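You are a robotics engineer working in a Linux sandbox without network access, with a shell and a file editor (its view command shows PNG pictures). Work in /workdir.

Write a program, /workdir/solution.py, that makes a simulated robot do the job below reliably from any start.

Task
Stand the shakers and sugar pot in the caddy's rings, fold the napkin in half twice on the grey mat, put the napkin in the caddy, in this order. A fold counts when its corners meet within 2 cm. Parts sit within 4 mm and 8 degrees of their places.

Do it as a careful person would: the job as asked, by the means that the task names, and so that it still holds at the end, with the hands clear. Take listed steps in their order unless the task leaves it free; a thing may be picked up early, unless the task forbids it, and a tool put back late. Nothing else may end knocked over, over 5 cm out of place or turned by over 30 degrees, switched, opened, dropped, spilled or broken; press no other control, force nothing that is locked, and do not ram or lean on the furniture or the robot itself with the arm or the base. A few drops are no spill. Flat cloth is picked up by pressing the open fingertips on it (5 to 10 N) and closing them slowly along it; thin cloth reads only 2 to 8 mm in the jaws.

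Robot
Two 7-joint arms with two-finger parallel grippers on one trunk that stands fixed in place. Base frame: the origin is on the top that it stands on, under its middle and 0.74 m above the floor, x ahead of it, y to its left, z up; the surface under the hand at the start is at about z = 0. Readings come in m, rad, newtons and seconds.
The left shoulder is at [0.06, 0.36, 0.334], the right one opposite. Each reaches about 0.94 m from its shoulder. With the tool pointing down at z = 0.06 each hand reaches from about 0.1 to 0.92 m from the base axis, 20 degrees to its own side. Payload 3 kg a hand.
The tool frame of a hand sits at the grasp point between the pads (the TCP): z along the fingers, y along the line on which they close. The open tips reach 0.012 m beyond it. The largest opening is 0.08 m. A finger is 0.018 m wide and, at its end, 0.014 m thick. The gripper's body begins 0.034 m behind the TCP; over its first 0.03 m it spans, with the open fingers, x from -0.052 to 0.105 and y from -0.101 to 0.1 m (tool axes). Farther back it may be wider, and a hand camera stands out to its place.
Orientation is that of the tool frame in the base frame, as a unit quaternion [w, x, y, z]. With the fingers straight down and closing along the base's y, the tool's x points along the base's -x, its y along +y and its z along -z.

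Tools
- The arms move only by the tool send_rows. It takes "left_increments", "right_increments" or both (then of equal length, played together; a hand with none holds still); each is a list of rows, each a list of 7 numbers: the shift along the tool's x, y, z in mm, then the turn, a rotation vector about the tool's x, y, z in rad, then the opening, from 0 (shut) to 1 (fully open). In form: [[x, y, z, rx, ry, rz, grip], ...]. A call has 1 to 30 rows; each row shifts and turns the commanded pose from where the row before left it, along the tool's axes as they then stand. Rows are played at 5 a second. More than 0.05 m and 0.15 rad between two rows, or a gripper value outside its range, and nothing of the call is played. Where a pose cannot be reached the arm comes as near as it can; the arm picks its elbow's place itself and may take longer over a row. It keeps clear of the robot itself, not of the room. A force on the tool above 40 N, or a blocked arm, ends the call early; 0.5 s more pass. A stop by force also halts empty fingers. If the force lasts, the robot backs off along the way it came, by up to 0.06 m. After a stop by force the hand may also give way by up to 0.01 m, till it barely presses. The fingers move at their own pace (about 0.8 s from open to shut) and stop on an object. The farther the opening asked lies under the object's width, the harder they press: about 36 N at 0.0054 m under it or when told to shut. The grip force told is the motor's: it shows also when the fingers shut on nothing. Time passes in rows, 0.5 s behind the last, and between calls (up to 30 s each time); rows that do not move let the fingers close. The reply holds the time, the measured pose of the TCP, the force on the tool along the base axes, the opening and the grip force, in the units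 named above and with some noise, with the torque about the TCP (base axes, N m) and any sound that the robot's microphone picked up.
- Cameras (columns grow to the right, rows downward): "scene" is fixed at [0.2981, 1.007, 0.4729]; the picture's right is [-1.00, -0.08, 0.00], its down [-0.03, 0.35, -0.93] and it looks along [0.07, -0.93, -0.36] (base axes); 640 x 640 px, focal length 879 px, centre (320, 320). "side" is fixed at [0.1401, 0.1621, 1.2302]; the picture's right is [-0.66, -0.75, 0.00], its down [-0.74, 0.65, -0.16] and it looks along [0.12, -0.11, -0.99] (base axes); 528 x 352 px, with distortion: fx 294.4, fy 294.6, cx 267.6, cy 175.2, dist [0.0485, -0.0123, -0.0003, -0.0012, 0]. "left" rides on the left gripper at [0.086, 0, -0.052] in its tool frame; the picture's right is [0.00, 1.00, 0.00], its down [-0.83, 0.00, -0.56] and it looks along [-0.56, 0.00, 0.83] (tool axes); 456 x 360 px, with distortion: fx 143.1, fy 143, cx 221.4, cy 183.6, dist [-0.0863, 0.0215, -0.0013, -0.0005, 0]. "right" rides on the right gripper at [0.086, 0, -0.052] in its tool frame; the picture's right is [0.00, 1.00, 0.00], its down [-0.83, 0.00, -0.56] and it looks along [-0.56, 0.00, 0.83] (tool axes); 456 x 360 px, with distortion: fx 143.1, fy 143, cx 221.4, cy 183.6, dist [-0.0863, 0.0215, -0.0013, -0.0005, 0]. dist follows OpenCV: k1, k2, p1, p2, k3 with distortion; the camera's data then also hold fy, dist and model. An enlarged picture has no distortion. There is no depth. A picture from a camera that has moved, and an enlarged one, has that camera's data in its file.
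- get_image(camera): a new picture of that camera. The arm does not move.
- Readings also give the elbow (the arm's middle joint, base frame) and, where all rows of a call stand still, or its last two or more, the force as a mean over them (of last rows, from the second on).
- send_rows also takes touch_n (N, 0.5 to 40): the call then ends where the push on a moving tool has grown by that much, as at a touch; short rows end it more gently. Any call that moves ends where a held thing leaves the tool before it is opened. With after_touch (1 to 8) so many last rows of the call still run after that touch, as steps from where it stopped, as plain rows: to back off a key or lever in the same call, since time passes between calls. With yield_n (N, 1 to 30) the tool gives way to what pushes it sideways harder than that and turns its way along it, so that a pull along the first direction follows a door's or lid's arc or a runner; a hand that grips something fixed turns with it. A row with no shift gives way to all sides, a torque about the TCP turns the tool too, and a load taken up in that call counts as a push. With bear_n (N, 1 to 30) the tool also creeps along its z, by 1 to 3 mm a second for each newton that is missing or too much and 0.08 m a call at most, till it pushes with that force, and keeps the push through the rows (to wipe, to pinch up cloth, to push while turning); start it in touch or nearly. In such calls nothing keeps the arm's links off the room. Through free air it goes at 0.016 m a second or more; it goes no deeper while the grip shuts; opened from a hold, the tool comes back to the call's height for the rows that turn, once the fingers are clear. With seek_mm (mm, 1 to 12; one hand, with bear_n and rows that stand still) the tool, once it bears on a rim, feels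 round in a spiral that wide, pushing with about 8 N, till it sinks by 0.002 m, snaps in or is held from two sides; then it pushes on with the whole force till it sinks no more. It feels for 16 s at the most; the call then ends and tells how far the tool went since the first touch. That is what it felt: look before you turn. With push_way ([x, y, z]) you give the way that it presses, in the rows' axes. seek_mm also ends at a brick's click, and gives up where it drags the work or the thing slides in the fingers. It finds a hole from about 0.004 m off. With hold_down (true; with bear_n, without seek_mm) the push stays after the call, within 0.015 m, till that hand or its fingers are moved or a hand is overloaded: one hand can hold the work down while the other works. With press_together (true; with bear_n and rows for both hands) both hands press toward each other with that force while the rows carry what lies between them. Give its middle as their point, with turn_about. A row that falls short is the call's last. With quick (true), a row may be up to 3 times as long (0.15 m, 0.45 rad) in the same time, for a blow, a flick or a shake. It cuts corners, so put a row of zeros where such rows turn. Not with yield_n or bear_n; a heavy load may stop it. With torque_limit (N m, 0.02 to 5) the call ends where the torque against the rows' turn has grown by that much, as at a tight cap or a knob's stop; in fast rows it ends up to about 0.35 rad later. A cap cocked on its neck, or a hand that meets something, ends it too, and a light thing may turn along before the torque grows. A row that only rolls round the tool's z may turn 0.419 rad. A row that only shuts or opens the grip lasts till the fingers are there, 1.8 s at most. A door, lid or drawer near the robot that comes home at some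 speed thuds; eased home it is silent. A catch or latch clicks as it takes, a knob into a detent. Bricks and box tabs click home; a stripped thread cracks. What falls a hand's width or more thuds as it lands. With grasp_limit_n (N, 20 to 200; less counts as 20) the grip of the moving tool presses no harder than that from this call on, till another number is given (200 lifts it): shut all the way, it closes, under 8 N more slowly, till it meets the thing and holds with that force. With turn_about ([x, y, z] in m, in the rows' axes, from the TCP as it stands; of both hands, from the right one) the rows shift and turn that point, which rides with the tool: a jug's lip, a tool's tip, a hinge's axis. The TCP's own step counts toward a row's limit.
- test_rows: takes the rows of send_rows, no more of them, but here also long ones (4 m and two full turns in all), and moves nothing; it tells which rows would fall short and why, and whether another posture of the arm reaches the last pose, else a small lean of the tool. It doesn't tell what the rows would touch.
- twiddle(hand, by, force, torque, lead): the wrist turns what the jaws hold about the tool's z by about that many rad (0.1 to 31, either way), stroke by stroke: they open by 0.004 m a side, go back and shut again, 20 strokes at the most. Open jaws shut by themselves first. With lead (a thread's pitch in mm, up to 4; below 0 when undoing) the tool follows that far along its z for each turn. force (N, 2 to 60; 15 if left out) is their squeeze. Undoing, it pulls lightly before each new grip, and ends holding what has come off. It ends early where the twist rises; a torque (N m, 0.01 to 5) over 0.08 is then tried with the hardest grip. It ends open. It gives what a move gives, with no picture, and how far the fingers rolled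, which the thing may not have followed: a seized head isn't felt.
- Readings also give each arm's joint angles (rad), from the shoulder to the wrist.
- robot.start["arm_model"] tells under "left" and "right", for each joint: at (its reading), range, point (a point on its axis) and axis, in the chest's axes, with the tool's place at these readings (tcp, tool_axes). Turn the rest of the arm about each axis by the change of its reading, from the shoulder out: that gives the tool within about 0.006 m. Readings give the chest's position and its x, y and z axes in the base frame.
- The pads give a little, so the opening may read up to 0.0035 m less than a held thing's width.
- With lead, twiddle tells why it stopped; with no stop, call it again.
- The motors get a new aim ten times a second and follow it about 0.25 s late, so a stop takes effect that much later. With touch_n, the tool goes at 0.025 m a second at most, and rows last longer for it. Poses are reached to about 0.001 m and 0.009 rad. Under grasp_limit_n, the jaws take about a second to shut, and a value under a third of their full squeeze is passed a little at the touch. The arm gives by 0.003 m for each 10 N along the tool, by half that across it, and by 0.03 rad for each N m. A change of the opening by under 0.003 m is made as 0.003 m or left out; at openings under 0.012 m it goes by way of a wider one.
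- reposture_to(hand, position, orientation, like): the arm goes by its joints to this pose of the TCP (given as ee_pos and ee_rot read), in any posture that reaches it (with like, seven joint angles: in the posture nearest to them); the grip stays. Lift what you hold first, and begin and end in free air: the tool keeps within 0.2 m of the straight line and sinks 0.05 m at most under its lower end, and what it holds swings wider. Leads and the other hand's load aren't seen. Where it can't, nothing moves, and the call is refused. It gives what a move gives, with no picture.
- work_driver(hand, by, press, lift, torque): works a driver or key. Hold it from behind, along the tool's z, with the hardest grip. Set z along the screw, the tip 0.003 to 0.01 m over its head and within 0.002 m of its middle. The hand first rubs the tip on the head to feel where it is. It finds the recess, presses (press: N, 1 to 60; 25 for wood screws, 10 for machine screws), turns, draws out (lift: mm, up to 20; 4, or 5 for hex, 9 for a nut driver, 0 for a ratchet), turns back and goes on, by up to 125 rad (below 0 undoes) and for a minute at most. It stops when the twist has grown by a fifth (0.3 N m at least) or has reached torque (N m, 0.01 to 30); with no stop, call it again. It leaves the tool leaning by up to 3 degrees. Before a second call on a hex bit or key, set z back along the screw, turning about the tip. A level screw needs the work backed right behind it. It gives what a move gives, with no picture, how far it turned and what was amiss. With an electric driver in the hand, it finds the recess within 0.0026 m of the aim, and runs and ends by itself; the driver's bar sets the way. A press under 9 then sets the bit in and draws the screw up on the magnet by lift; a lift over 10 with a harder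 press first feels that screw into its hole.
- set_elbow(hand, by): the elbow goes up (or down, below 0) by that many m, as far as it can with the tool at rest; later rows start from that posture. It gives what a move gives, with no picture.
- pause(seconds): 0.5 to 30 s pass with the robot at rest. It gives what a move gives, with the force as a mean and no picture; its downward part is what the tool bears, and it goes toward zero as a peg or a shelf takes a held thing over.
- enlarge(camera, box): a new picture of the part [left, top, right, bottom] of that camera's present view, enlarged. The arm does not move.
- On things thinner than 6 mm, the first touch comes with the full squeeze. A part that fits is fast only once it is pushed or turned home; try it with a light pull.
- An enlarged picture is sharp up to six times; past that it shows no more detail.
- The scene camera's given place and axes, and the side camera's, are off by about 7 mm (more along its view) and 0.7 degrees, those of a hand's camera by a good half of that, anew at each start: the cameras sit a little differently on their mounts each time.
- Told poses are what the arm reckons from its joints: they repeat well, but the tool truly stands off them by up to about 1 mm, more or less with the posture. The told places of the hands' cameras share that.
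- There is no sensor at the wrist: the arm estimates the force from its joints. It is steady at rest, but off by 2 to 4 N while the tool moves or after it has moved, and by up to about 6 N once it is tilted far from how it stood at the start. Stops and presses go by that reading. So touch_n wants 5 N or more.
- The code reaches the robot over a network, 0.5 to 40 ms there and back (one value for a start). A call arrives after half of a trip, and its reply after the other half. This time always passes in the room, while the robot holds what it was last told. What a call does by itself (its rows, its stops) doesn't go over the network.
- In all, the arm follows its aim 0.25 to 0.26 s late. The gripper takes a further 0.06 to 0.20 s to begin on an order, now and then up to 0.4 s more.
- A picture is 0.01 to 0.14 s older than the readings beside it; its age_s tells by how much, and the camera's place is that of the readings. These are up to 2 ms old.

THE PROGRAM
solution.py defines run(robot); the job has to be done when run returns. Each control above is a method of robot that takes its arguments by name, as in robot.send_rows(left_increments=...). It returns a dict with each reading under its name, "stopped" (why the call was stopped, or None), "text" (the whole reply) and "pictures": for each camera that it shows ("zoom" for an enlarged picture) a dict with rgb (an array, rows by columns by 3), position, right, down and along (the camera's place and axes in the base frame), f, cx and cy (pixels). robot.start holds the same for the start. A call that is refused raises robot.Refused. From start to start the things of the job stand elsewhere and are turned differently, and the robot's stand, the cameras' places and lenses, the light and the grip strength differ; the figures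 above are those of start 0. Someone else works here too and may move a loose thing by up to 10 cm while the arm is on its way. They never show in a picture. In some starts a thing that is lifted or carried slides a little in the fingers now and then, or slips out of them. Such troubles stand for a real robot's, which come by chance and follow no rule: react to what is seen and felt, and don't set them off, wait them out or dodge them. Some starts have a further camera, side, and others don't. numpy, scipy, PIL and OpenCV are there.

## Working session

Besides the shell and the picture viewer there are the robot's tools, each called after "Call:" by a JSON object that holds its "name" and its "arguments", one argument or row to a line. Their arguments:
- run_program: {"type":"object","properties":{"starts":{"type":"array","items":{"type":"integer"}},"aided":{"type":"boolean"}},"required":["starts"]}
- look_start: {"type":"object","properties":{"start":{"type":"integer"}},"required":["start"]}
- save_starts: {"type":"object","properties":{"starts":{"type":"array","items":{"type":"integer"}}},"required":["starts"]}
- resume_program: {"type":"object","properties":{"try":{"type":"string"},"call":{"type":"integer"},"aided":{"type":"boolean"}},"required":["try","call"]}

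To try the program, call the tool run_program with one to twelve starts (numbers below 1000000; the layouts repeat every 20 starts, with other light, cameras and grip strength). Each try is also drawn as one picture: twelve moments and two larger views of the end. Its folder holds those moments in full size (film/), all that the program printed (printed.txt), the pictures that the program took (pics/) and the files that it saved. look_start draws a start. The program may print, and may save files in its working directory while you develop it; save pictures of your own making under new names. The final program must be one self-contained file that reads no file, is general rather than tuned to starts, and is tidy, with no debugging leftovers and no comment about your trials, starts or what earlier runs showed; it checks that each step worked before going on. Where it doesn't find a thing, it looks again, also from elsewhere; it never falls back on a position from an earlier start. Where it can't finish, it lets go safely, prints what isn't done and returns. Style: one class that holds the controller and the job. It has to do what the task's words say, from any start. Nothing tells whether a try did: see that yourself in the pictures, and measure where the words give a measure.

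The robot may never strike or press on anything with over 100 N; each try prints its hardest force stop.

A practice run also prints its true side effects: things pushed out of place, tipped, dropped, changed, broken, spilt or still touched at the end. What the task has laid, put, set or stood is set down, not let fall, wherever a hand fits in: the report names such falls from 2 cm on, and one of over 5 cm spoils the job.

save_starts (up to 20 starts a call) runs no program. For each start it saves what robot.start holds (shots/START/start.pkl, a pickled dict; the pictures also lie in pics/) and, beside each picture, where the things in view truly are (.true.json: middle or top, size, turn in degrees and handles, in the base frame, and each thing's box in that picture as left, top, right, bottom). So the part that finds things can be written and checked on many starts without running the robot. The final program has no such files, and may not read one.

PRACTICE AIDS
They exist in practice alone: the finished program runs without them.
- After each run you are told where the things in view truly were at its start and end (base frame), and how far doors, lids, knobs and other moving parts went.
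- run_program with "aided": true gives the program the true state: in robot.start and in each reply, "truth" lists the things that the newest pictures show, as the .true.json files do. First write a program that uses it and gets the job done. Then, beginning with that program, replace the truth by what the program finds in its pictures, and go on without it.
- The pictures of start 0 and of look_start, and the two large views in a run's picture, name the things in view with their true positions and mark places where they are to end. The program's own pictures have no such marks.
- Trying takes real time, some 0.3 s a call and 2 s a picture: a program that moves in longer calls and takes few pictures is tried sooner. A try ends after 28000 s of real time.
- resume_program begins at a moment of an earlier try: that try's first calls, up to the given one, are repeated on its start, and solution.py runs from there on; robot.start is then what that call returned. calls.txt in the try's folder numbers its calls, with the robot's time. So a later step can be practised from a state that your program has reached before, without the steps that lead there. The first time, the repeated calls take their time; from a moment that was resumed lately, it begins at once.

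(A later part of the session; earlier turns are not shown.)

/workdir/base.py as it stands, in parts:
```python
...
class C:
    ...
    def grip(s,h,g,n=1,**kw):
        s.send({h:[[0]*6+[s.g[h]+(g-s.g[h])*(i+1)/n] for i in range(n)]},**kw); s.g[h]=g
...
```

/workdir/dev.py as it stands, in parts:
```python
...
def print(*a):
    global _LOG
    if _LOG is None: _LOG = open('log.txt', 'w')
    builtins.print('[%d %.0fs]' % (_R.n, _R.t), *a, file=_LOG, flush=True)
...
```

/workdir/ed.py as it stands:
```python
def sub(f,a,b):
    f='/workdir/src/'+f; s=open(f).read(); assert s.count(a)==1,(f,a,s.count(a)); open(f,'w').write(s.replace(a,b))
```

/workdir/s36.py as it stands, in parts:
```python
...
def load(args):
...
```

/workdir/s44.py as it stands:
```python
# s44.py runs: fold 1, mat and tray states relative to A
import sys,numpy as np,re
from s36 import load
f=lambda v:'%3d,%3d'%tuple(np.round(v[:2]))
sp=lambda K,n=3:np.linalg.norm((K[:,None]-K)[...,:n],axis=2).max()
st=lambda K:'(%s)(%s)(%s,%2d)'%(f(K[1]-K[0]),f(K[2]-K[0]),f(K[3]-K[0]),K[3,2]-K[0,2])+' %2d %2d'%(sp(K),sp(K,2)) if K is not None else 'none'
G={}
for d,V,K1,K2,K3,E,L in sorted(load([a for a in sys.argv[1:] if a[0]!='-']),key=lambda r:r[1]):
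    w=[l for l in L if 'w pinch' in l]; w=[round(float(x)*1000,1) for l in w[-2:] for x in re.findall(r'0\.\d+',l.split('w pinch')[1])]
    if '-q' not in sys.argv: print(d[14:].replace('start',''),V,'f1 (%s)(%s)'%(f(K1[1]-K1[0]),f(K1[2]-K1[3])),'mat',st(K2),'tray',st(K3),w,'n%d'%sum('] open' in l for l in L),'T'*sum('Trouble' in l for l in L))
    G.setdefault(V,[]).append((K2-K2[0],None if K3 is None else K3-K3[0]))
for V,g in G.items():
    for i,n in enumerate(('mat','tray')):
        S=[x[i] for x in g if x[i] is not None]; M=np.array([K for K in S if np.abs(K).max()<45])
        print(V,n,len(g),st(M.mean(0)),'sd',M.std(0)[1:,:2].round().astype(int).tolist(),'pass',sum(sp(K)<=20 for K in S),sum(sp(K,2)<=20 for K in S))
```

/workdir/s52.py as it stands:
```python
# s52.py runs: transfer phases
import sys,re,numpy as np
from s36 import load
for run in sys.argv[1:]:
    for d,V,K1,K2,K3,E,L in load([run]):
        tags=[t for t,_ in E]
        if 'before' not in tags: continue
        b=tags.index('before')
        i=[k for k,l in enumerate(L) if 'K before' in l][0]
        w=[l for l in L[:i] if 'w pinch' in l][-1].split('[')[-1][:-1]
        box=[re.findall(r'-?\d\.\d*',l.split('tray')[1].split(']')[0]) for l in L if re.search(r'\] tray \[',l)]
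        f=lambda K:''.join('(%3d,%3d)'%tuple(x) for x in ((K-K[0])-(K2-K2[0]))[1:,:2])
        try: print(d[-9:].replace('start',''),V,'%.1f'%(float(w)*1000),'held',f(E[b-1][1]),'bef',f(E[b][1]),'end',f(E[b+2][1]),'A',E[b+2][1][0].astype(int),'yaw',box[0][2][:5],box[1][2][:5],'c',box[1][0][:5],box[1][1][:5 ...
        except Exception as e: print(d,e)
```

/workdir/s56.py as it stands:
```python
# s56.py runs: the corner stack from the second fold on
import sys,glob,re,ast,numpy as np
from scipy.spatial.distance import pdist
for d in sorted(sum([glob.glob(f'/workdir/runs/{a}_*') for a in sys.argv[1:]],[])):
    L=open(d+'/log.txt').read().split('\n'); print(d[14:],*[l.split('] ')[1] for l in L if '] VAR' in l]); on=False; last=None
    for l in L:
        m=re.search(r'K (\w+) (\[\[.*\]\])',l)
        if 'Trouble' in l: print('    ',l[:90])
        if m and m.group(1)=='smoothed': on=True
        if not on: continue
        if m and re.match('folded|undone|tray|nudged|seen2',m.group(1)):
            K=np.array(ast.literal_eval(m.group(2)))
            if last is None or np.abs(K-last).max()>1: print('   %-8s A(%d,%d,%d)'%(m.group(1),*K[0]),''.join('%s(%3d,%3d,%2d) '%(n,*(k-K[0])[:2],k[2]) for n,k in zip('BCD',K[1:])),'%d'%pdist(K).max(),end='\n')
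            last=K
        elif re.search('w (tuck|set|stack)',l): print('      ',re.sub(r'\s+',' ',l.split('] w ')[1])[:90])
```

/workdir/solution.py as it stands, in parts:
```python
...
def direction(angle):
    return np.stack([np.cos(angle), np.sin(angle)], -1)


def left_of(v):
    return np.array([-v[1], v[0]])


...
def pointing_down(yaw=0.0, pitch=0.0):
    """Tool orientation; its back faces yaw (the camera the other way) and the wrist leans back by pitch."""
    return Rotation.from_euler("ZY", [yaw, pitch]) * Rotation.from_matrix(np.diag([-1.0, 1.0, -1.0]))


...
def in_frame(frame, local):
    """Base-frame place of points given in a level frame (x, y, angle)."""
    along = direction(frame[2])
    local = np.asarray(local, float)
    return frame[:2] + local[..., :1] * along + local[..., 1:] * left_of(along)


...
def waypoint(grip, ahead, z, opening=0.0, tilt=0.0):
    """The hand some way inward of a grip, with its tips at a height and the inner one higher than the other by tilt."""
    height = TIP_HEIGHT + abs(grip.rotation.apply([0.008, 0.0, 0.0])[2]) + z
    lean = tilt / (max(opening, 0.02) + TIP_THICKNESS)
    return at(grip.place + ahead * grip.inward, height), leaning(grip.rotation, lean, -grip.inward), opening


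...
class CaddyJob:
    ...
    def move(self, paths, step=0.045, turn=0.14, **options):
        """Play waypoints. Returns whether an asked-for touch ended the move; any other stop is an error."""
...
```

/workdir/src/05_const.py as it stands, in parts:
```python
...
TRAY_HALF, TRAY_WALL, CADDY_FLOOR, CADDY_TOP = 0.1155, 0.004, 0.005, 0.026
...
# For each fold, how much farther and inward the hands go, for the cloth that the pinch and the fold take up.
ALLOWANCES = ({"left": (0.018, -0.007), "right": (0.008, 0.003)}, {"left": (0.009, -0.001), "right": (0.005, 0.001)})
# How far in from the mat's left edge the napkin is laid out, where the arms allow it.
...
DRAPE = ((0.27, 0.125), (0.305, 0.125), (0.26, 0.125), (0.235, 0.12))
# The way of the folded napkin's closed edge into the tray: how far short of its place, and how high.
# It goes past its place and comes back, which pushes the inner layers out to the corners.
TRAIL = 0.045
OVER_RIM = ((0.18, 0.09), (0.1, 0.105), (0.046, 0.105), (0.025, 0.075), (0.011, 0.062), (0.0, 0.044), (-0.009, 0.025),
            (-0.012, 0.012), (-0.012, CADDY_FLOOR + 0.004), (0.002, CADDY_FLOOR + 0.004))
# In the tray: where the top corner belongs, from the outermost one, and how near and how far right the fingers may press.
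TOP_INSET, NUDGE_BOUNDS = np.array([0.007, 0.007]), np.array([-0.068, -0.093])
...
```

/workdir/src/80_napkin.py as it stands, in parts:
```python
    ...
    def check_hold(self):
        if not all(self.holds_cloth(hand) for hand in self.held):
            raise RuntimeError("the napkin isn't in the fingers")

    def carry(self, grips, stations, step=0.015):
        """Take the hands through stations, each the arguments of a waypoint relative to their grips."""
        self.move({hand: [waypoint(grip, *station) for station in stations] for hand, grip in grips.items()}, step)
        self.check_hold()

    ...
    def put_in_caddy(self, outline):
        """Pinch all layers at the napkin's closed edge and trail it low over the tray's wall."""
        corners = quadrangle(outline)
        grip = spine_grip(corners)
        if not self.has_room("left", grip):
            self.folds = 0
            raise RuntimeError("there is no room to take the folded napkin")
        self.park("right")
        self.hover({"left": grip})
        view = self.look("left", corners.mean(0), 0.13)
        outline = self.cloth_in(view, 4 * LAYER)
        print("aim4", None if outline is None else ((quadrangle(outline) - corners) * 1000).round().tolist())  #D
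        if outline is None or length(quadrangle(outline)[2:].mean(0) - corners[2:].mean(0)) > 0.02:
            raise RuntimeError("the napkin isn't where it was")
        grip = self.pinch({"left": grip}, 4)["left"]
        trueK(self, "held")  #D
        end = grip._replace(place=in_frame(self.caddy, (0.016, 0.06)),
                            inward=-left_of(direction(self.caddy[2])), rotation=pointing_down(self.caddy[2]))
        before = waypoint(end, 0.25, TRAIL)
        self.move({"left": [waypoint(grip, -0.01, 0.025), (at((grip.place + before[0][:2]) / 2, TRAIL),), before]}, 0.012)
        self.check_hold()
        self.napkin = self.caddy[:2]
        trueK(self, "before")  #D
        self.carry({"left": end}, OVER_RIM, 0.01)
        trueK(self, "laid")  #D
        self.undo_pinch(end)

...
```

```bash
cd /workdir; python3 s44.py 157; python3 s52.py 157; python3 s61.py 157; python3 s56.py 157 | grep -v stack
```

```text
157_335 0 f1 (  3,  4)(  1, -5) mat (  1,  7)( -3,  0)(  9,  2, 5) 12 12 tray ( -2,  8)( -3, -3)(  9,  1, 5) 13 13 [8.9, 4.1, 3.3] n28 
157_336 0 f1 (  3,  5)( -4, -8) mat (  2,  8)( -6,  8)(  4, 15,10) 18 15 tray ( -1,  5)(-12,  7)( -3, 10,10) 14 13 [3.4, 3.4, 3.1] n26 
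157_337 0 f1 (  4,  4)(  0, -7) mat (  2,  7)( -2, -1)( 10,  1, 5) 12 12 tray ( -2, 10)( -6, -2)(  7,  3,14) 19 13 [4.2, 3.2, 3.4] n28 
157_338 0 f1 (  4,  5)( -1, -5) mat (  2,  8)( -2,  3)( 10,  4,10) 14 12 tray ( -2, 10)(-13,  9)( -3,  8, 7) 15 15 [9.4, 3.2, 3.7] n28 
157_339 0 f1 (  3,  4)( -2, -9) mat (  1,  9)( -3,  3)(  7, 10, 3) 12 12 tray ( -5, 22)(-28, 18)(-15,  5, 5) 33 33 [2.9, 3.2, 2.9] n33 
157_340 0 f1 (  4,  5)(  0, -6) mat (  2,  6)( -2, -1)( 14,  0, 9) 17 16 tray ( -1,  7)(-11,  4)(  4,  4, 8) 15 15 [8.7, 3.3, 2.4] n32 
157_341 0 f1 (  2,  3)( -2, -9) mat (  1,  7)( -9, -4)(  4,  3,12) 18 14 tray ( -1,  6)(-20, -5)( -8,  3,10) 21 21 [2.5, 3.4, 3.9] n28 
157_342 0 f1 (  4,  5)(  0, -7) mat (  3,  7)( -2,-11)( 10, -8,10) 18 18 tray ( -7, 24)(-26, 11)(-17, 10, 2) 28 28 [9.4, 3.6, 3.1] n31 
157_343 0 f1 (  3,  5)(  0, -7) mat (  0,  9)( -6,  1)(  7,  5,13) 18 13 tray ( -3, 10)(-12,  1)( -1,  7,15) 18 12 [7.0, 3.1, 3.5] n29 
157_344 0 f1 (  4,  4)(  2, -5) mat (  2,  6)( -2,  1)( 10,  3, 6) 12 12 tray (  2, 10)( -1,  2)( 10,  6, 5) 12 11 [9.6, 4.2, 3.2] n28 
157_345 0 f1 (  3,  3)(  1, -7) mat (  3,  5)( -7,  1)( 12,  0,12) 19 19 tray (  1,  5)(-14,  3)( -6, 11, 9) 15 15 [10.4, 3.4, 3.9] n28 
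157_346 0 f1 (  5,  5)(  0, -6) mat (  4,  8)(-12,  3)(  7,  3, 4) 19 19 tray ( -1,  8)(-18,  3)( -5,  9,14) 18 18 [4.3, 3.0, 3.8] n29 
0 mat 12 (  2,  7)( -5,  0)(  9,  3, 8) 14 13 sd [[1, 1], [3, 4], [3, 5]] pass 12 12
0 tray 12 ( -2, 10)(-14,  4)( -2,  6, 8) 14 14 sd [[2, 6], [8, 6], [8, 3]] pass 9 9
_335 0 3.3 held (  1, -1)(  4, -1)(  6, -4) bef (  2,  0)(  4, -1)(  6, -5) end ( -3,  1)(  1, -3)(  5, -7) A [504  58   7] yaw 0.111 0.093 c 0.578 0.147
_336 0 3.1 held ( -1,  0)( -1,  0)(  4,  2) bef (  0,  0)(  1,  1)(  6,  0) end ( -3, -3)( -6, -1)( -1,  1) A [505  46   7] yaw 0.059 0.050 c 0.575 0.136
_337 0 3.4 held (  0,  0)(  1,  0)(  3, -2) bef (  1,  0)(  2,  0)(  3, -4) end ( -4,  2)( -1, -4)(  5, -8) A [499  62   8] yaw 0.077 0.046 c 0.575 0.146
_338 0 3.7 held (  1,  0)(  1,  0)(  5,  0) bef (  3,  0)(  2,  1)(  4, -3) end ( -4,  2)(-11,  6)( -8,  2) A [504  54  10] yaw 0.088 0.079 c 0.571 0.147
_339 0 2.9 held (  1,  0)(  1,  0)(  1, -2) bef (  2,  8)(  2,  9)(  4,  5) end ( -2, 12)(-10, 19)( -9, 14) A [493  53  15] yaw -0.00 -0.00 c 0.558 0.137
_340 0 2.4 held (  1, -1)(  3, -2)(  6, -3) bef (  0,  0)(  2, -1)(  3, -3) end ( -2,  0)(  2, -3)(  6, -5) A [524  44   7] yaw 0.314 0.239 c 0.579 0.145
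_341 0 3.9 held (  0, -1)(  1, -1)(  2, -1) bef (  1, -1)(  0,  0)(  3,  0) end ( -2, -2)( -7, -2)( -3, -2) A [508  57   6] yaw 0.070 0.070 c 0.573 0.141
_342 0 3.1 held (  0,  1)( -1,  1)(  6,  0) bef (  2,  0)( -1,  1)(  5, -3) end ( -8, 17)(-18, 22)(-14, 20) A [501  53   6] yaw -0.08 -0.04 c 0.570 0.135
_343 0 3.5 held (  1, -1)(  4, -2)(  4, -3) bef (  2, -1)(  4, -2)(  7, -5) end ( -2,  1)( -1, -2)(  5, -6) A [503  59   7] yaw 0.066 0.048 c 0.575 0.147
_344 0 3.2 held (  2,  0)(  2, -1)(  5, -3) bef (  3,  0)(  3, -1)(  7, -4) end (  0,  4)(  1,  1)(  9,  0) A [508  48   7] yaw 0.172 0.168 c 0.577 0.146
_345 0 3.9 held ( -1,  0)(  0,  0)(  2, -2) bef (  0,  0)(  1,  2)(  0, -2) end ( -2,  0)( -6,  2)( -4,  0) A [502  56   6] yaw 0.071 0.057 c 0.570 0.145
_346 0 3.8 held ( -1,  1)(  0,  1)( 13,  2) bef (  1, -1)(  0,  2)( 13, -1) end ( -5,  1)(-10,  2)(  2,  2) A [525  36   6] yaw 0.140 0.174 c 0.578 0.135
157_335 f1 (  1, -5) z12, 8 w[8.9, 4.1] aimR[-4, -11] held C( 10,-38,21) D( 11,-31,16) | Aslide(  4, -5) laid C( 40,  4,14) D( 39, 11, 7) let C(  2,  1) D( 18,  7) | end C( -3,  0) D(  9,  2) 12
157_337 f1 (  0, -7) z14, 8 w[4.2, 3.2] aimR[0, -10] held C(  7,-38,17) D(  7,-29,14) | Aslide(  1, -4) laid C( 44,  3,13) D( 43, 11,10) let C(  1, -1) D( 19,  8) | end C( -2, -1) D( 10,  1) 12
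157_344 f1 (  2, -5) z14, 9 w[9.6, 4.2] aimR[-3, -6] held C(  9,-34,20) D(  8,-27,13) | Aslide(  5, -5) laid C( 40,  7,13) D( 38, 13, 8) let C( -2,  2) D( 18,  9) | end C( -2,  1) D( 10,  3) 12
157_339 f1 ( -2, -9) z12, 6 w[2.9, 3.2] aimR[2, -7] held C(  7,-35,18) D(  5,-24,14) | Aslide(  4, -5) laid C( 40,  4,12) D( 37, 15, 6) let C( -2,  3) D( 17, 15) | end C( -3,  3) D(  7, 10) 12
157_338 f1 ( -1, -5) z14, 9 w[9.4, 3.2] aimR[-1, -8] held C(  9,-36,17) D(  7,-29,12) | Aslide(  6, -5) laid C( 39,  7,10) D( 37, 14, 6) let C(  0,  4) D( 19, 10) | end C( -2,  3) D( 10,  4) 14
157_340 f1 (  0, -6) z14, 9 w[8.7, 3.3] aimR[-2, -9] held C( 12,-33,24) D(  9,-28,15) | Aslide(  0, -3) laid C( 46,  5,17) D( 44, 11,12) let C(  0, -1) D( 18,  6) | end C( -2, -1) D( 14,  0) 17
157_343 f1 (  0, -7) z14, 8 w[7.0, 3.1] aimR[-1, -6] held C(  9,-36,21) D(  6,-27,14) | Aslide(  4, -6) laid C( 37,  6,13) D( 34, 15, 7) let C( -4,  1) D( 16, 10) | end C( -6,  1) D(  7,  5) 18
157_341 f1 ( -2, -9) z14, 8 w[2.5, 3.4] aimR[0, -10] held C( 11,-36,24) D(  7,-26,14) | Aslide(  5, -5) laid C( 33,  0,17) D( 31, 11,10) let C( -7, -4) D( 10,  9) | end C( -9, -4) D(  4,  3) 18
157_336 f1 ( -4, -8) z15, 8 w[3.4, 3.4] aimR[0, -9] held C(  8,-32,23) D(  5,-21,13) | Aslide(  5, -6) laid C( 34,  9,12) D( 33, 22, 4) let C( -6,  9) D(  9, 20) | end C( -6,  8) D(  4, 15) 18
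157_342 f1 (  0, -7) z14, 8 w[9.4, 3.6] aimR[-1, -10] held C( 10,-36,19) D(  8,-27,13) | Aslide(  0, -5) laid C( 43, -6,16) D( 41,  2,11) let C( -3,-11) D( 18, -4) | end C( -2,-11) D( 10, -8) 18
157_346 f1 (  0, -6) z13, 7 w[4.3, 3.0] aimR[0, -10] held C(  9,-36,19) D(  5,-28,12) | Aslide( -1, -6) laid C( 42,  7,15) D( 41, 16, 8) let C(-11,  3) D( 20, 11) | end C(-12,  3) D(  7,  3) 19
157_345 f1 (  1, -7) z14, 7 w[10.4, 3.4] aimR[-1, -7] held C(  8,-35,20) D(  6,-27,13) | Aslide( -8, -1) laid C( 50, -1,13) D( 50,  8, 7) let C( -5,  2) D( 23,  5) | end C( -7,  1) D( 12,  0) 19
157_start335 VAR 0
   seen2    A(421,-293,1) B(  1,  7, 2) C( -3,  0, 7) D(  9,  2, 6)  12
   seen2    A(504,58,7) B( -2,  8, 7) C( -2, -3,11) D( 14, -5, 9)  20
       set [-8. 9.]
   tray1    A(504,58,6) B( -2,  8, 6) C( -3, -3, 7) D(  9,  1,11)  13
157_start336 VAR 0
   seen2    A(423,-296,3) B(  2,  8, 3) C( -6,  8, 7) D(  4, 15,13)  18
   seen2    A(505,46,7) B( -1,  5, 7) C(-12,  7,10) D(  3, 16,18)  19
       set [-7. -8.]
   tray1    A(505,46,8) B( -1,  5, 8) C(-12,  7,11) D( -3, 10,18)  14
157_start337 VAR 0
   seen2    A(422,-294,1) B(  2,  7, 2) C( -2, -1, 8) D( 10,  1, 6)  12
   seen2    A(499,62,8) B( -2,  9, 7) C( -3, -5,13) D( 15, -7, 8)  23
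       set [-10. 11.]
   tray1    A(499,61,6) B( -2, 10, 6) C( -6, -2, 7) D(  7,  3,20)  19
157_start338 VAR 0
   seen2    A(422,-295,2) B(  2,  8, 2) C( -2,  3,10) D( 10,  4,12)  14
   seen2    A(504,54,10) B( -2, 10, 7) C(-13,  9,12) D(  2,  6,10)  15
       set [-7. 0.]
   tray1    A(504,54,10) B( -2, 10, 7) C(-13,  9,12) D( -3,  8,17)  15
157_start339 VAR 0
   seen2    A(419,-292,2) B(  1,  9, 2) C( -3,  3, 3) D(  7, 10, 5)  12
   seen2    A(493,53,15) B( -1, 21, 7) C(-13, 22,14) D( -2, 24,16)  25
       set [ -4. -26.]
   tray1    A(494,51,13) B( -2, 23, 7) C(-14, 22,13) D( -3,  6,18)  26
       set far
   tray2    A(494,50,12) B( -1, 23, 7) C(-13, 21,12) D(  8,  7,17)  25
       set [-13. -7.]
   tray3    A(494,50,12) B( -4, 22, 7) C(-20, 19,12) D( -3,  4,18)  27
       set far
   tray4    A(494,49,10) B( -4, 23, 7) C(-19, 19,13) D(  8,  3,17)  31
       set [-19. -2.]
   tray5    A(494,49,10) B( -5, 23, 7) C(-26, 22,11) D(-12,  8, 8)  34
       set [-8. -7.]
   tray6    A(494,50,11) B( -5, 22, 7) C(-28, 18,11) D(-15,  5,16)  33
157_start340 VAR 0
   seen2    A(422,-300,1) B(  2,  6, 2) C( -2, -1, 2) D( 14,  0,10)  17
   seen2    A(524,44,7) B(  0,  6, 7) C(  0, -4, 8) D( 20, -5, 7)  22
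       set far
   tray1    A(524,44,7) B(  0,  6, 7) C(  1, -4, 7) D( 35, -9, 8)  38
       set [-23. 11.]
   tray2    A(524,44,6) B( -1,  7, 7) C( -4, -1, 9) D( 15, -1, 9)  19
       set [-8. 7.]
   tray3    A(524,44,6) B( -1,  7, 7) C( -7,  2, 9) D( 12,  1,13)  19
       set [-9. 7.]
   tray4    A(524,44,6) B( -1,  7, 7) C( -9,  3,10) D(  8,  3,12)  17
       set [-7. 3.]
   tray5    A(524,44,6) B( -1,  7, 7) C(-11,  4,10) D(  4,  4,14)  15
157_start341 VAR 0
   seen2    A(423,-292,1) B(  1,  7, 2) C( -9, -4, 2) D(  4,  3,13)  18
   seen2    A(508,57,6) B( -1,  5, 6) C(-16, -6, 6) D(  1,  1,15)  20
       set [-9. 1.]
   tray1    A(508,57,6) B( -1,  6, 6) C(-20, -5, 6) D( -8,  3,16)  21
157_start342 VAR 0
   seen2    A(421,-291,1) B(  3,  7, 2) C( -2,-11, 3) D( 10, -8,11)  18
   seen2    A(501,53,6) B( -5, 24, 6) C(-20, 11, 7) D( -4, 12, 9)  24
       set far
   tray1    A(501,53,6) B( -5, 24, 6) C(-19, 10, 7) D(  7,  6,10)  26
       set far
   tray2    A(501,53,6) B( -5, 24, 6) C(-18, 10, 8) D( 15,  3,10)  33
       set [-25. 6.]
   tray3    A(501,53,6) B( -6, 24, 6) C(-24, 11, 6) D( -9, 11,10)  26
       set [-8. -2.]
   tray4    A(501,53,6) B( -7, 24, 6) C(-26, 11, 6) D(-17, 10, 8)  28
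157_start343 VAR 0
   seen2    A(420,-301,1) B(  0,  9, 2) C( -6,  1, 2) D(  7,  5,14)  18
   seen2    A(503,59,7) B( -2, 10, 6) C( -7, -1,12) D( 12, -1, 8)  19
       set [-11. 8.]
   tray1    A(503,59,6) B( -3, 10, 6) C(-10,  0, 8) D(  4,  7,20)  19
       set [-6. 1.]
   tray2    A(503,59,6) B( -3, 10, 6) C(-12,  1, 8) D( -1,  7,21)  18
157_start344 VAR 0
   seen2    A(421,-294,1) B(  2,  6, 2) C( -2,  1, 5) D( 10,  3, 7)  12
   seen2    A(508,48,7) B(  2, 10, 8) C( -1,  2, 9) D( 19,  3,12)  20
       set [-9. 3.]
   tray1    A(508,48,7) B(  2, 10, 7) C( -1,  2, 9) D( 10,  6,12)  12
157_start345 VAR 0
   seen2    A(409,-289,1) B(  3,  5, 2) C( -7,  1, 8) D( 12,  0,13)  19
   seen2    A(502,56,6) B(  1,  5, 7) C(-13,  3,12) D(  8,  0,10)  21
       set [-14. 10.]
   tray1    A(502,56,7) B(  1,  5, 7) C(-14,  3,11) D( -6, 11,16)  15
157_start346 VAR 0
   seen2    A(413,-294,1) B(  4,  8, 2) C(-12,  3, 9) D(  7,  3, 5)  19
   seen2    A(525,36,6) B( -1,  9, 7) C(-22,  5, 8) D(  9,  5,17)  32
       set far
   tray1    A(525,37,6) B( -1,  8, 7) C(-18,  2,10) D( 19,  1,12)  37
       set [-27. 4.]
   tray2    A(525,37,7) B( -1,  8, 7) C(-18,  3,10) D( -5,  9,21)  18
```

```bash
cd /workdir; cat s52.py; for s in 342 339 335; do echo == $s; grep -n -E "K (held|before|laid|seen2)|tcp|aim4|w pinch" runs/157_start$s/log.txt | tail -12 | cut -c1-220; done; ls runs/157_start342/pics | tail -20
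```

```text
# s52.py runs: transfer phases
import sys,re,numpy as np
from s36 import load
for run in sys.argv[1:]:
    for d,V,K1,K2,K3,E,L in load([run]):
        tags=[t for t,_ in E]
        if 'before' not in tags: continue
        b=tags.index('before')
        i=[k for k,l in enumerate(L) if 'K before' in l][0]
        w=[l for l in L[:i] if 'w pinch' in l][-1].split('[')[-1][:-1]
        box=[re.findall(r'-?\d\.\d*',l.split('tray')[1].split(']')[0]) for l in L if re.search(r'\] tray \[',l)]
        f=lambda K:''.join('(%3d,%3d)'%tuple(x) for x in ((K-K[0])-(K2-K2[0]))[1:,:2])
        try: print(d[-9:].replace('start',''),V,'%.1f'%(float(w)*1000),'held',f(E[b-1][1]),'bef',f(E[b][1]),'end',f(E[b+2][1]),'A',E[b+2][1][0].astype(int),'yaw',box[0][2][:5],box[1][2][:5],'c',box[1][0][:5],box[1][1][:5])
        except Exception as e: print(d,e)
== 342
62:[88 182s] tcp [[0.5433, -0.1393, 0.0261], [0.5437, -0.2362, 0.0267]]
63:[89 182s] K held [[248, -304, 11], [252, -299, 10], [554, -273, 19], [552, -264, 13]] open 0.47 top 0.033 gaps [6, 11, 307, 303, 308, 302]
67:[94 192s] K laid [[417, -295, 2], [419, -287, 4], [460, -301, 18], [458, -293, 13]] open 0.26 top 0.032 gaps [8, 10, 42, 46, 46, 40]
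71:[106 221s] K seen2 [[421, -291, 1], [424, -284, 2], [419, -302, 3], [431, -299, 11]] open 0.29 top 0.027 gaps [8, 15, 16, 19, 11, 19]
75:[111 230s] aim4 [[0.0, -2.0], [13.0, -13.0], [5.0, 0.0], [0.0, -4.0]]
77:[113 236s] w pinch [0.0031]
78:[113 236s] tcp [[0.5167, -0.1721, 0.0236], [0.3739, -0.5746, 0.2999]]
79:[114 236s] K held [[419, -298, 2], [422, -290, 2], [416, -308, 3], [435, -306, 11]] open 0.24 top 0.049 gaps [9, 21, 20, 19, 10, 22]
80:[116 240s] K before [[474, -159, 2], [479, -152, 2], [471, -169, 8], [489, -170, 11]] open 0.23 top 0.083 gaps [9, 18, 21, 20, 12, 22]
81:[119 249s] K laid [[501, 53, 6], [496, 77, 6], [481, 64, 7], [497, 65, 9]] open 0.22 top 0.049 gaps [25, 16, 13, 20, 23, 12]
83:[126 265s] K seen2 [[501, 53, 6], [496, 77, 6], [481, 64, 7], [497, 65, 9]] open 0.23 top 0.046 gaps [25, 16, 13, 20, 23, 12]
105:[146 323s] K seen2 [[501, 53, 6], [494, 77, 6], [475, 64, 6], [484, 63, 8]] open 0.25 top 0.046 gaps [25, 9, 20, 23, 28, 17]
== 339
62:[86 174s] tcp [[0.5429, -0.1413, 0.0269], [0.5419, -0.2412, 0.0276]]
63:[87 174s] K held [[244, -298, 12], [247, -293, 8], [549, -277, 18], [547, -266, 14]] open 0.46 top 0.033 gaps [7, 12, 305, 303, 306, 301]
67:[92 184s] K laid [[418, -293, 5], [420, -285, 7], [458, -289, 17], [455, -278, 11]] open 0.26 top 0.031 gaps [8, 13, 40, 39, 42, 36]
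71:[104 214s] K seen2 [[419, -292, 2], [420, -283, 2], [416, -289, 3], [426, -282, 5]] open 0.27 top 0.022 gaps [9, 12, 13, 7, 4, 7]
75:[109 223s] aim4 [[2.0, 2.0], [20.0, -13.0], [12.0, 1.0], [1.0, 2.0]]
77:[111 230s] w pinch [0.0029]
78:[111 230s] tcp [[0.5147, -0.1639, 0.0222], [0.3738, -0.5748, 0.2998]]
79:[112 230s] K held [[417, -290, 1], [419, -281, 2], [415, -287, 3], [425, -282, 4]] open 0.23 top 0.047 gaps [9, 11, 12, 7, 4, 6]
80:[114 233s] K before [[473, -171, 6], [476, -154, 2], [472, -159, 7], [484, -156, 11]] open 0.22 top 0.082 gaps [18, 13, 19, 8, 12, 12]
81:[117 242s] K laid [[493, 53, 15], [493, 76, 7], [481, 76, 14], [492, 78, 15]] open 0.23 top 0.047 gaps [24, 11, 25, 14, 26, 8]
83:[124 257s] K seen2 [[493, 53, 15], [492, 74, 7], [480, 75, 14], [491, 77, 16]] open 0.24 top 0.046 gaps [22, 11, 24, 14, 26, 10]
113:[152 342s] K seen2 [[494, 50, 11], [489, 72, 7], [466, 68, 11], [479, 55, 16]] open 0.25 top 0.048 gaps [23, 19, 17, 24, 33, 22]
== 335
62:[86 174s] tcp [[0.5463, -0.1413, 0.028], [0.544, -0.2353, 0.0276]]
63:[87 174s] K held [[247, -298, 11], [251, -295, 9], [554, -274, 21], [555, -267, 16]] open 0.47 top 0.033 gaps [5, 9, 310, 304, 308, 305]
67:[92 183s] K laid [[417, -294, 5], [419, -287, 7], [457, -290, 19], [456, -283, 12]] open 0.25 top 0.029 gaps [8, 10, 41, 40, 43, 38]
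71:[104 214s] K seen2 [[421, -293, 1], [422, -286, 2], [418, -293, 7], [430, -291, 6]] open 0.27 top 0.027 gaps [7, 12, 10, 9, 7, 10]
75:[109 224s] aim4 [[-0.0, 5.0], [13.0, -13.0], [14.0, 0.0], [-1.0, 1.0]]
77:[111 230s] w pinch [0.0033]
78:[111 230s] tcp [[0.517, -0.1637, 0.0238], [0.3743, -0.5746, 0.3003]]
79:[112 230s] K held [[424, -293, 1], [426, -287, 2], [425, -294, 8], [439, -295, 4]] open 0.23 top 0.041 gaps [6, 15, 15, 9, 7, 15]
80:[114 234s] K before [[488, -174, 1], [491, -167, 2], [489, -175, 6], [503, -177, 4]] open 0.2 top 0.076 gaps [8, 14, 16, 9, 5, 16]
81:[117 243s] K laid [[504, 58, 7], [502, 67, 7], [502, 56, 11], [518, 55, 9]] open 0.22 top 0.039 gaps [9, 16, 14, 12, 5, 20]
83:[124 258s] K seen2 [[504, 58, 7], [502, 66, 7], [502, 55, 11], [518, 53, 9]] open 0.25 top 0.036 gaps [8, 16, 15, 12, 5, 21]
93:[132 276s] K seen2 [[504, 58, 6], [502, 66, 6], [501, 55, 7], [513, 59, 11]] open 0.25 top 0.037 gaps [8, 13, 10, 11, 4, 14]
142_side.json
142_side.png
144_side.json
144_side.png
148_side.json
148_side.png
156_zoom.json
156_zoom.png
158_zoom.json
158_zoom.png
163_zoom.json
163_zoom.png
167_zoom.json
167_zoom.png
172_zoom.json
172_zoom.png
177_zoom.json
177_zoom.png
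179_zoom.json
179_zoom.png
```

```bash
cd /workdir; python3 - <<'EOF'
import numpy as np
from s36 import load
for run in ['157','156','155','154']:
    for d,V,K1,K2,K3,E,L in load([run]):
        tags=[t for t,_ in E]
        if 'before' not in tags: continue
        b=tags.index('before')
        i=[k for k,l in enumerate(L) if 'K before' in l][0]
        tcp=np.array(eval([l for l in L[:i] if '] tcp ' in l][-1].split('tcp ')[1]))[0]*1000
        laid=[K for t,K in E if t=='laid'][-1]
        if run=='156' and V!=1: continue
        print(d[-12:],'tcp',tcp.round(),'heldA-tcp',(E[b-1][1][0]-tcp)[:2].round(),'befA',E[b][1][0],'laidA',laid[0],'lagB',((laid-laid[0])-(K2-K2[0]))[1][:2],'lagC',((laid-laid[0])-(K2-K2[0]))[2][:2])
EOF
python3 - <<'EOF'
from PIL import Image
import glob
ims=[]
for s in (342,339,335,340):
    fs=sorted(glob.glob(f'/workdir/runs/157_start{s}/pics/*_zoom.png'))
    print(s,[f[-12:] for f in fs][-9:])
EOF
grep -n "def spine_grip" -A14 src/*.py
```

```text
157_start335 tcp [ 517. -164.   24.] heldA-tcp [ -93. -129.] befA [ 488. -174.    1.] laidA [504.  58.   7.] lagB [-3.  2.] lagC [ 1. -2.]
157_start336 tcp [ 512. -162.   24.] heldA-tcp [ -88. -142.] befA [ 486. -184.    4.] laidA [505.  46.   7.] lagB [-3. -2.] lagC [-5.  0.]
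157_start337 tcp [ 516. -165.   24.] heldA-tcp [ -96. -129.] befA [ 480. -164.    1.] laidA [499.  61.   8.] lagB [-4.  3.] lagC [-1. -3.]
157_start338 tcp [ 516. -163.   23.] heldA-tcp [ -90. -135.] befA [ 479. -170.    3.] laidA [504.  54.  10.] lagB [-3.  2.] lagC [-10.   7.]
157_start339 tcp [ 515. -164.   22.] heldA-tcp [ -98. -126.] befA [ 473. -171.    6.] laidA [493.  53.  15.] lagB [-1. 14.] lagC [-9. 20.]
157_start340 tcp [ 512. -167.   23.] heldA-tcp [ -80. -139.] befA [ 504. -187.    1.] laidA [524.  44.   7.] lagB [-2.  0.] lagC [ 2. -3.]
157_start341 tcp [ 514. -166.   24.] heldA-tcp [ -87. -130.] befA [ 489. -175.    1.] laidA [508.  57.   6.] lagB [-2. -1.] lagC [-7. -1.]
157_start342 tcp [ 517. -172.   24.] heldA-tcp [ -98. -126.] befA [ 474. -159.    2.] laidA [501.  53.   6.] lagB [-8. 17.] lagC [-18.  22.]
157_start343 tcp [ 514. -171.   24.] heldA-tcp [ -88. -134.] befA [ 487. -176.    1.] laidA [503.  59.   7.] lagB [-2.  1.] lagC [ 0. -2.]
157_start344 tcp [ 512. -161.   23.] heldA-tcp [ -84. -135.] befA [ 493. -181.    1.] laidA [508.  47.   7.] lagB [1. 6.] lagC [1. 2.]
157_start345 tcp [ 513. -172.   23.] heldA-tcp [-105. -116.] befA [ 482. -165.    1.] laidA [502.  56.   6.] lagB [-2.  0.] lagC [-6.  2.]
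157_start346 tcp [ 500. -161.   24.] heldA-tcp [ -81. -144.] befA [ 492. -187.    1.] laidA [525.  36.   6.] lagB [-5.  1.] lagC [-10.   2.]
155_start310 tcp [ 511. -166.   23.] heldA-tcp [ -96. -125.] befA [ 485. -176.    1.] laidA [515.  38.  11.] lagB [-2.  2.] lagC [-6.  3.]
155_start312 tcp [ 518. -164.   23.] heldA-tcp [ -99. -134.] befA [ 477. -173.    1.] laidA [507.  32.  15.] lagB [-2.  2.] lagC [-10.  12.]
155_start314 tcp [ 512. -171.   23.] heldA-tcp [ -99. -131.] befA [ 483. -173.    1.] laidA [499.  42.  12.] lagB [1. 6.] lagC [-1.  8.]
155_start315 tcp [ 512. -159.   23.] heldA-tcp [ -84. -134.] befA [ 486. -170.    1.] laidA [497.  51.  11.] lagB [-2.  5.] lagC [-1.  7.]
155_start316 tcp [ 513. -165.   23.] heldA-tcp [ -96. -129.] befA [ 475. -163.    1.] laidA [494.  51.  11.] lagB [0. 3.] lagC [-1.  7.]
155_start317 tcp [ 484. -165.   23.] heldA-tcp [ -67. -131.] befA [ 504. -172.    1.] laidA [516.  46.   6.] lagB [3. 7.] lagC [1. 5.]
155_start318 tcp [ 523. -156.   24.] heldA-tcp [-102. -130.] befA [ 478. -168.    4.] laidA [499.  39.  16.] lagB [-1.  7.] lagC [1. 9.]
155_start319 tcp [ 521. -160.   24.] heldA-tcp [-111. -124.] befA [ 471. -160.    1.] laidA [495.  39.  14.] lagB [-2. 12.] lagC [-5. 15.]
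155_start325 tcp [ 518. -168.   23.] heldA-tcp [-101. -127.] befA [ 485. -169.    1.] laidA [518.  27.   8.] lagB [-3. 10.] lagC [-2.  9.]
155_start329 tcp [ 518. -159.   23.] heldA-tcp [ -95. -133.] befA [ 484. -176.    3.] laidA [507.  36.  16.] lagB [1. 3.] lagC [1. 8.]
155_start353 tcp [ 501. -156.   23.] heldA-tcp [-101. -140.] befA [ 429. -234.    3.] laidA [458. -34.  16.] lagB [-2. 11.] lagC [-11.  21.]
155_start373 tcp [ 505. -170.   24.] heldA-tcp [-108. -129.] befA [ 427. -222.    1.] laidA [449. -16.   7.] lagB [-4.  8.] lagC [-5.  7.]
154_start300 tcp [ 520. -165.   23.] heldA-tcp [ -98. -133.] befA [ 490. -181.    1.] laidA [516.  30.  10.] lagB [-2.  6.] lagC [-1.  5.]
154_start301 tcp [ 514. -171.   23.] heldA-tcp [ -81. -138.] befA [ 493. -180.    2.] laidA [510.  42.   8.] lagB [0. 1.] lagC [ 4. -4.]
154_start302 tcp [ 515. -181.   24.] heldA-tcp [ -87. -129.] befA [ 503. -180.    1.] laidA [518.  38.   9.] lagB [1. 7.] lagC [2. 2.]
154_start303 tcp [ 519. -171.   23.] heldA-tcp [ -95. -134.] befA [ 490. -181.    2.] laidA [511.  37.   8.] lagB [-2.  3.] lagC [1. 1.]
154_start304 tcp [ 515. -170.   23.] heldA-tcp [-100. -120.] befA [ 477. -158.    1.] laidA [505.  48.   9.] lagB [-3.  7.] lagC [-8. 12.]
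154_start305 tcp [ 503. -178.   24.] heldA-tcp [ -59. -134.] befA [ 499. -175.    1.] laidA [520.  33.   6.] lagB [-7. 18.] lagC [-9. 25.]
154_start306 tcp [ 511. -172.   23.] heldA-tcp [ -79. -139.] befA [ 489. -175.    1.] laidA [510.  37.  16.] lagB [-1.  4.] lagC [-8. 11.]
154_start307 tcp [ 516. -165.   23.] heldA-tcp [ -95. -133.] befA [ 483. -170.    1.] laidA [509.  32.  11.] lagB [-2.  8.] lagC [-2.  7.]
154_start308 tcp [ 510. -164.   24.] heldA-tcp [ -87. -138.] befA [ 488. -178.    1.] laidA [513.  33.   9.] lagB [-2.  7.] lagC [-2.  3.]
154_start309 tcp [518. -53.  20.] heldA-tcp [ -43. -222.] befA [ 468. -255.    9.] laidA [640. 126.  12.] lagB [-12. -11.] lagC [ -60. -103.]
154_start311 tcp [ 516. -162.   23.] heldA-tcp [ -96. -131.] befA [ 482. -171.    1.] laidA [494.  50.   8.] lagB [-1.  5.] lagC [0. 3.]
342 ['133_zoom.png', '138_zoom.png', '156_zoom.png', '158_zoom.png', '163_zoom.png', '167_zoom.png', '172_zoom.png', '177_zoom.png', '179_zoom.png']
339 ['154_zoom.png', '156_zoom.png', '161_zoom.png', '165_zoom.png', '170_zoom.png', '175_zoom.png', '180_zoom.png', '184_zoom.png', '186_zoom.png']
335 ['106_zoom.png', '107_zoom.png', '113_zoom.png', '131_zoom.png', '136_zoom.png', '154_zoom.png', '156_zoom.png', '161_zoom.png', '163_zoom.png']
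340 ['137_zoom.png', '155_zoom.png', '157_zoom.png', '162_zoom.png', '166_zoom.png', '171_zoom.png', '176_zoom.png', '181_zoom.png', '183_zoom.png']
src/40_napkin.py:172:def spine_grip(corners):
src/40_napkin.py-173-    """A grip on all layers of the twice folded napkin, at its left edge and toward the second fold."""
src/40_napkin.py-174-    along = unit(corners[2] - corners[3])
src/40_napkin.py-175-    return Grip(corners[2:].mean(0) + SPINE_SHIFT * along - SPINE_FLAP * left_of(along), -left_of(along), along,
src/40_napkin.py-176-                pointing_down(heading(along)), SPINE_FLAP, NAPKIN / 4, min(SPINE_FLAP + RUN_UP, FULL_OPENING))
src/40_napkin.py-177-
src/40_napkin.py-178-
src/40_napkin.py-179-def over_edge(grips, ends):
src/40_napkin.py-180-    """The same grips, moved so that the edge which they hold will end on a line between two points."""
src/40_napkin.py-181-    along, (left, right) = unit(ends[1] - ends[0]), grips.values()
src/40_napkin.py-182-    span = min(length(right.place - left.place), length(ends[1] - ends[0]) - left.margin - right.margin)
src/40_napkin.py-183-    middle = np.mean(ends, 0) + (left.margin - right.margin) / 2 * along
src/40_napkin.py-184-    return {hand: grip._replace(place=middle + way * span / 2 * along + grip.flap * left_of(along),
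src/40_napkin.py-185-                                inward=-left_of(along), along=-way * along,
src/40_napkin.py-186-                                rotation=Rotation.from_euler("z", heading(-way * along) - heading(grip.along)) * grip.rotation)
```

View /workdir/runs/157_start342/film.png

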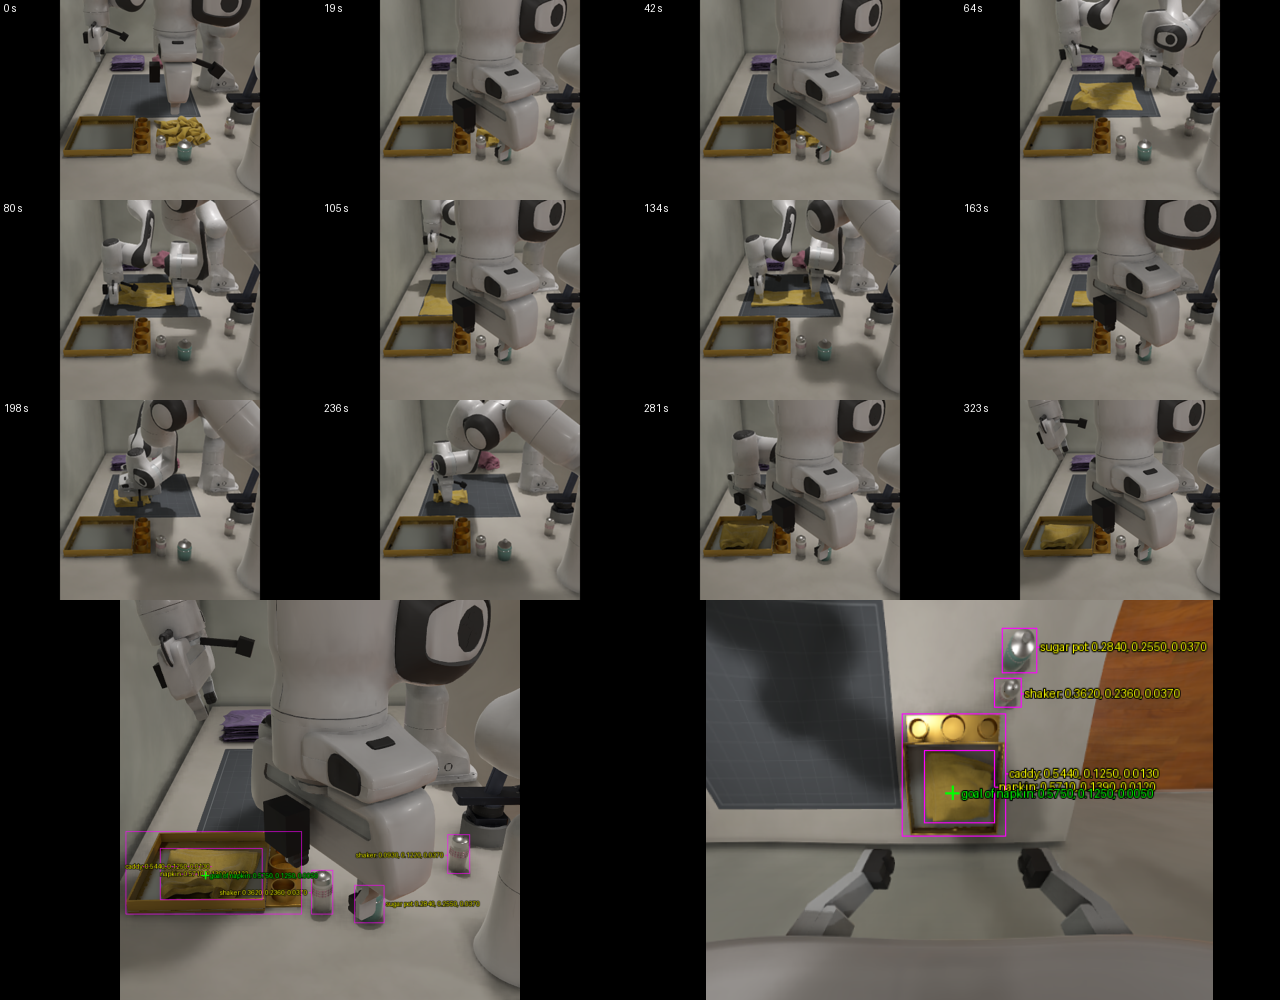

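```bash
cd /workdir; python3 - <<'EOF'
from ed import sub
sub('05_const.py', '''# The way of the folded napkin's closed edge into the tray: how far short of its place, and how high.
# It goes past its place and comes back, which pushes the inner layers out to the corners.
TRAIL = 0.045
OVER_RIM = ((0.18, 0.09), (0.1, 0.105), (0.046, 0.105), (0.025, 0.075), (0.011, 0.062), (0.0, 0.044), (-0.009, 0.025),
            (-0.012, 0.012), (-0.012, CADDY_FLOOR + 0.004), (0.002, CADDY_FLOOR + 0.004))
''', '''# The way of the folded napkin's closed edge over the tray's wall: how far short of its place, and how high.
# It crosses a little aside, so that the trailing corners clear the wall by the rings.
TRAIL, ASIDE, OVER_RIM = 0.045, 0.018, ((0.18, 0.09), (0.1, 0.105), (0.056, 0.105))
# It comes down past its place and goes back, which pushes the inner layers out to the corners.
INTO_TRAY = ((0.04, 0.1), (0.025, 0.075), (0.011, 0.062), (0.0, 0.044), (-0.009, 0.025), (-0.012, 0.012),
             (-0.012, CADDY_FLOOR + 0.004), (0.002, CADDY_FLOOR + 0.004))
''')
sub('05_const.py', '''{"left": (0.009, -0.001), "right": (0.005, 0.001)})''', '''{"left": (0.007, -0.001), "right": (0.003, 0.001)})''')
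sub('80_napkin.py', '''        end = grip._replace(place=in_frame(self.caddy, (0.016, 0.06)),
                            inward=-left_of(direction(self.caddy[2])), rotation=pointing_down(self.caddy[2]))
        before = waypoint(end, 0.25, TRAIL)
''', '''        end = grip._replace(place=in_frame(self.caddy, (0.018, 0.06)),
                            inward=-left_of(direction(self.caddy[2])), rotation=pointing_down(self.caddy[2]))
        aside = end._replace(place=end.place + ASIDE * direction(self.caddy[2]))
        before = waypoint(aside, 0.25, TRAIL)
''')
sub('80_napkin.py', '''        self.carry({"left": end}, OVER_RIM, 0.01)
''', '''        self.move({"left": [waypoint(aside, *station) for station in OVER_RIM]
                   + [waypoint(end, *station) for station in INTO_TRAY]}, 0.01)
        self.check_hold()
''')
EOF
grep -n "def carry" -A8 src/80_napkin.py; grep -n "def waypoint" -A8 src/*.py; sh mk.sh; python3 -c "import ast;ast.parse(open('solution.py').read())"
```

```text
140:    def carry(self, grips, stations, step=0.015):
141-        """Take the hands through stations, each the arguments of a waypoint relative to their grips."""
142-        self.move({hand: [waypoint(grip, *station) for station in stations] for hand, grip in grips.items()}, step)
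143-        self.check_hold()
144-
145-    def drop_edge(self, grips, layers):
146-        """Set the held edge down at the grips, on top of some layers, let it go, smooth it and lift the hands."""
147-        floor = LAYER * layers
148-        self.carry(grips, ((0.0, floor + 0.007), (0.0, floor + 0.002)))
src/40_napkin.py:190:def waypoint(grip, ahead, z, opening=0.0, tilt=0.0):
src/40_napkin.py-191-    """The hand some way inward of a grip, with its tips at a height and the inner one higher than the other by tilt."""
src/40_napkin.py-192-    height = TIP_HEIGHT + abs(grip.rotation.apply([0.008, 0.0, 0.0])[2]) + z
src/40_napkin.py-193-    lean = tilt / (max(opening, 0.02) + TIP_THICKNESS)
src/40_napkin.py-194-    return at(grip.place + ahead * grip.inward, height), leaning(grip.rotation, lean, -grip.inward), opening
src/40_napkin.py-195-
src/40_napkin.py-196-
src/40_napkin.py-197-def astride(grip, layers=1, part=1.0, z=0.0):
src/40_napkin.py-198-    """The waypoint with the inner fingertip pressed on the cloth, and the outer one a part of its gap away."""
```

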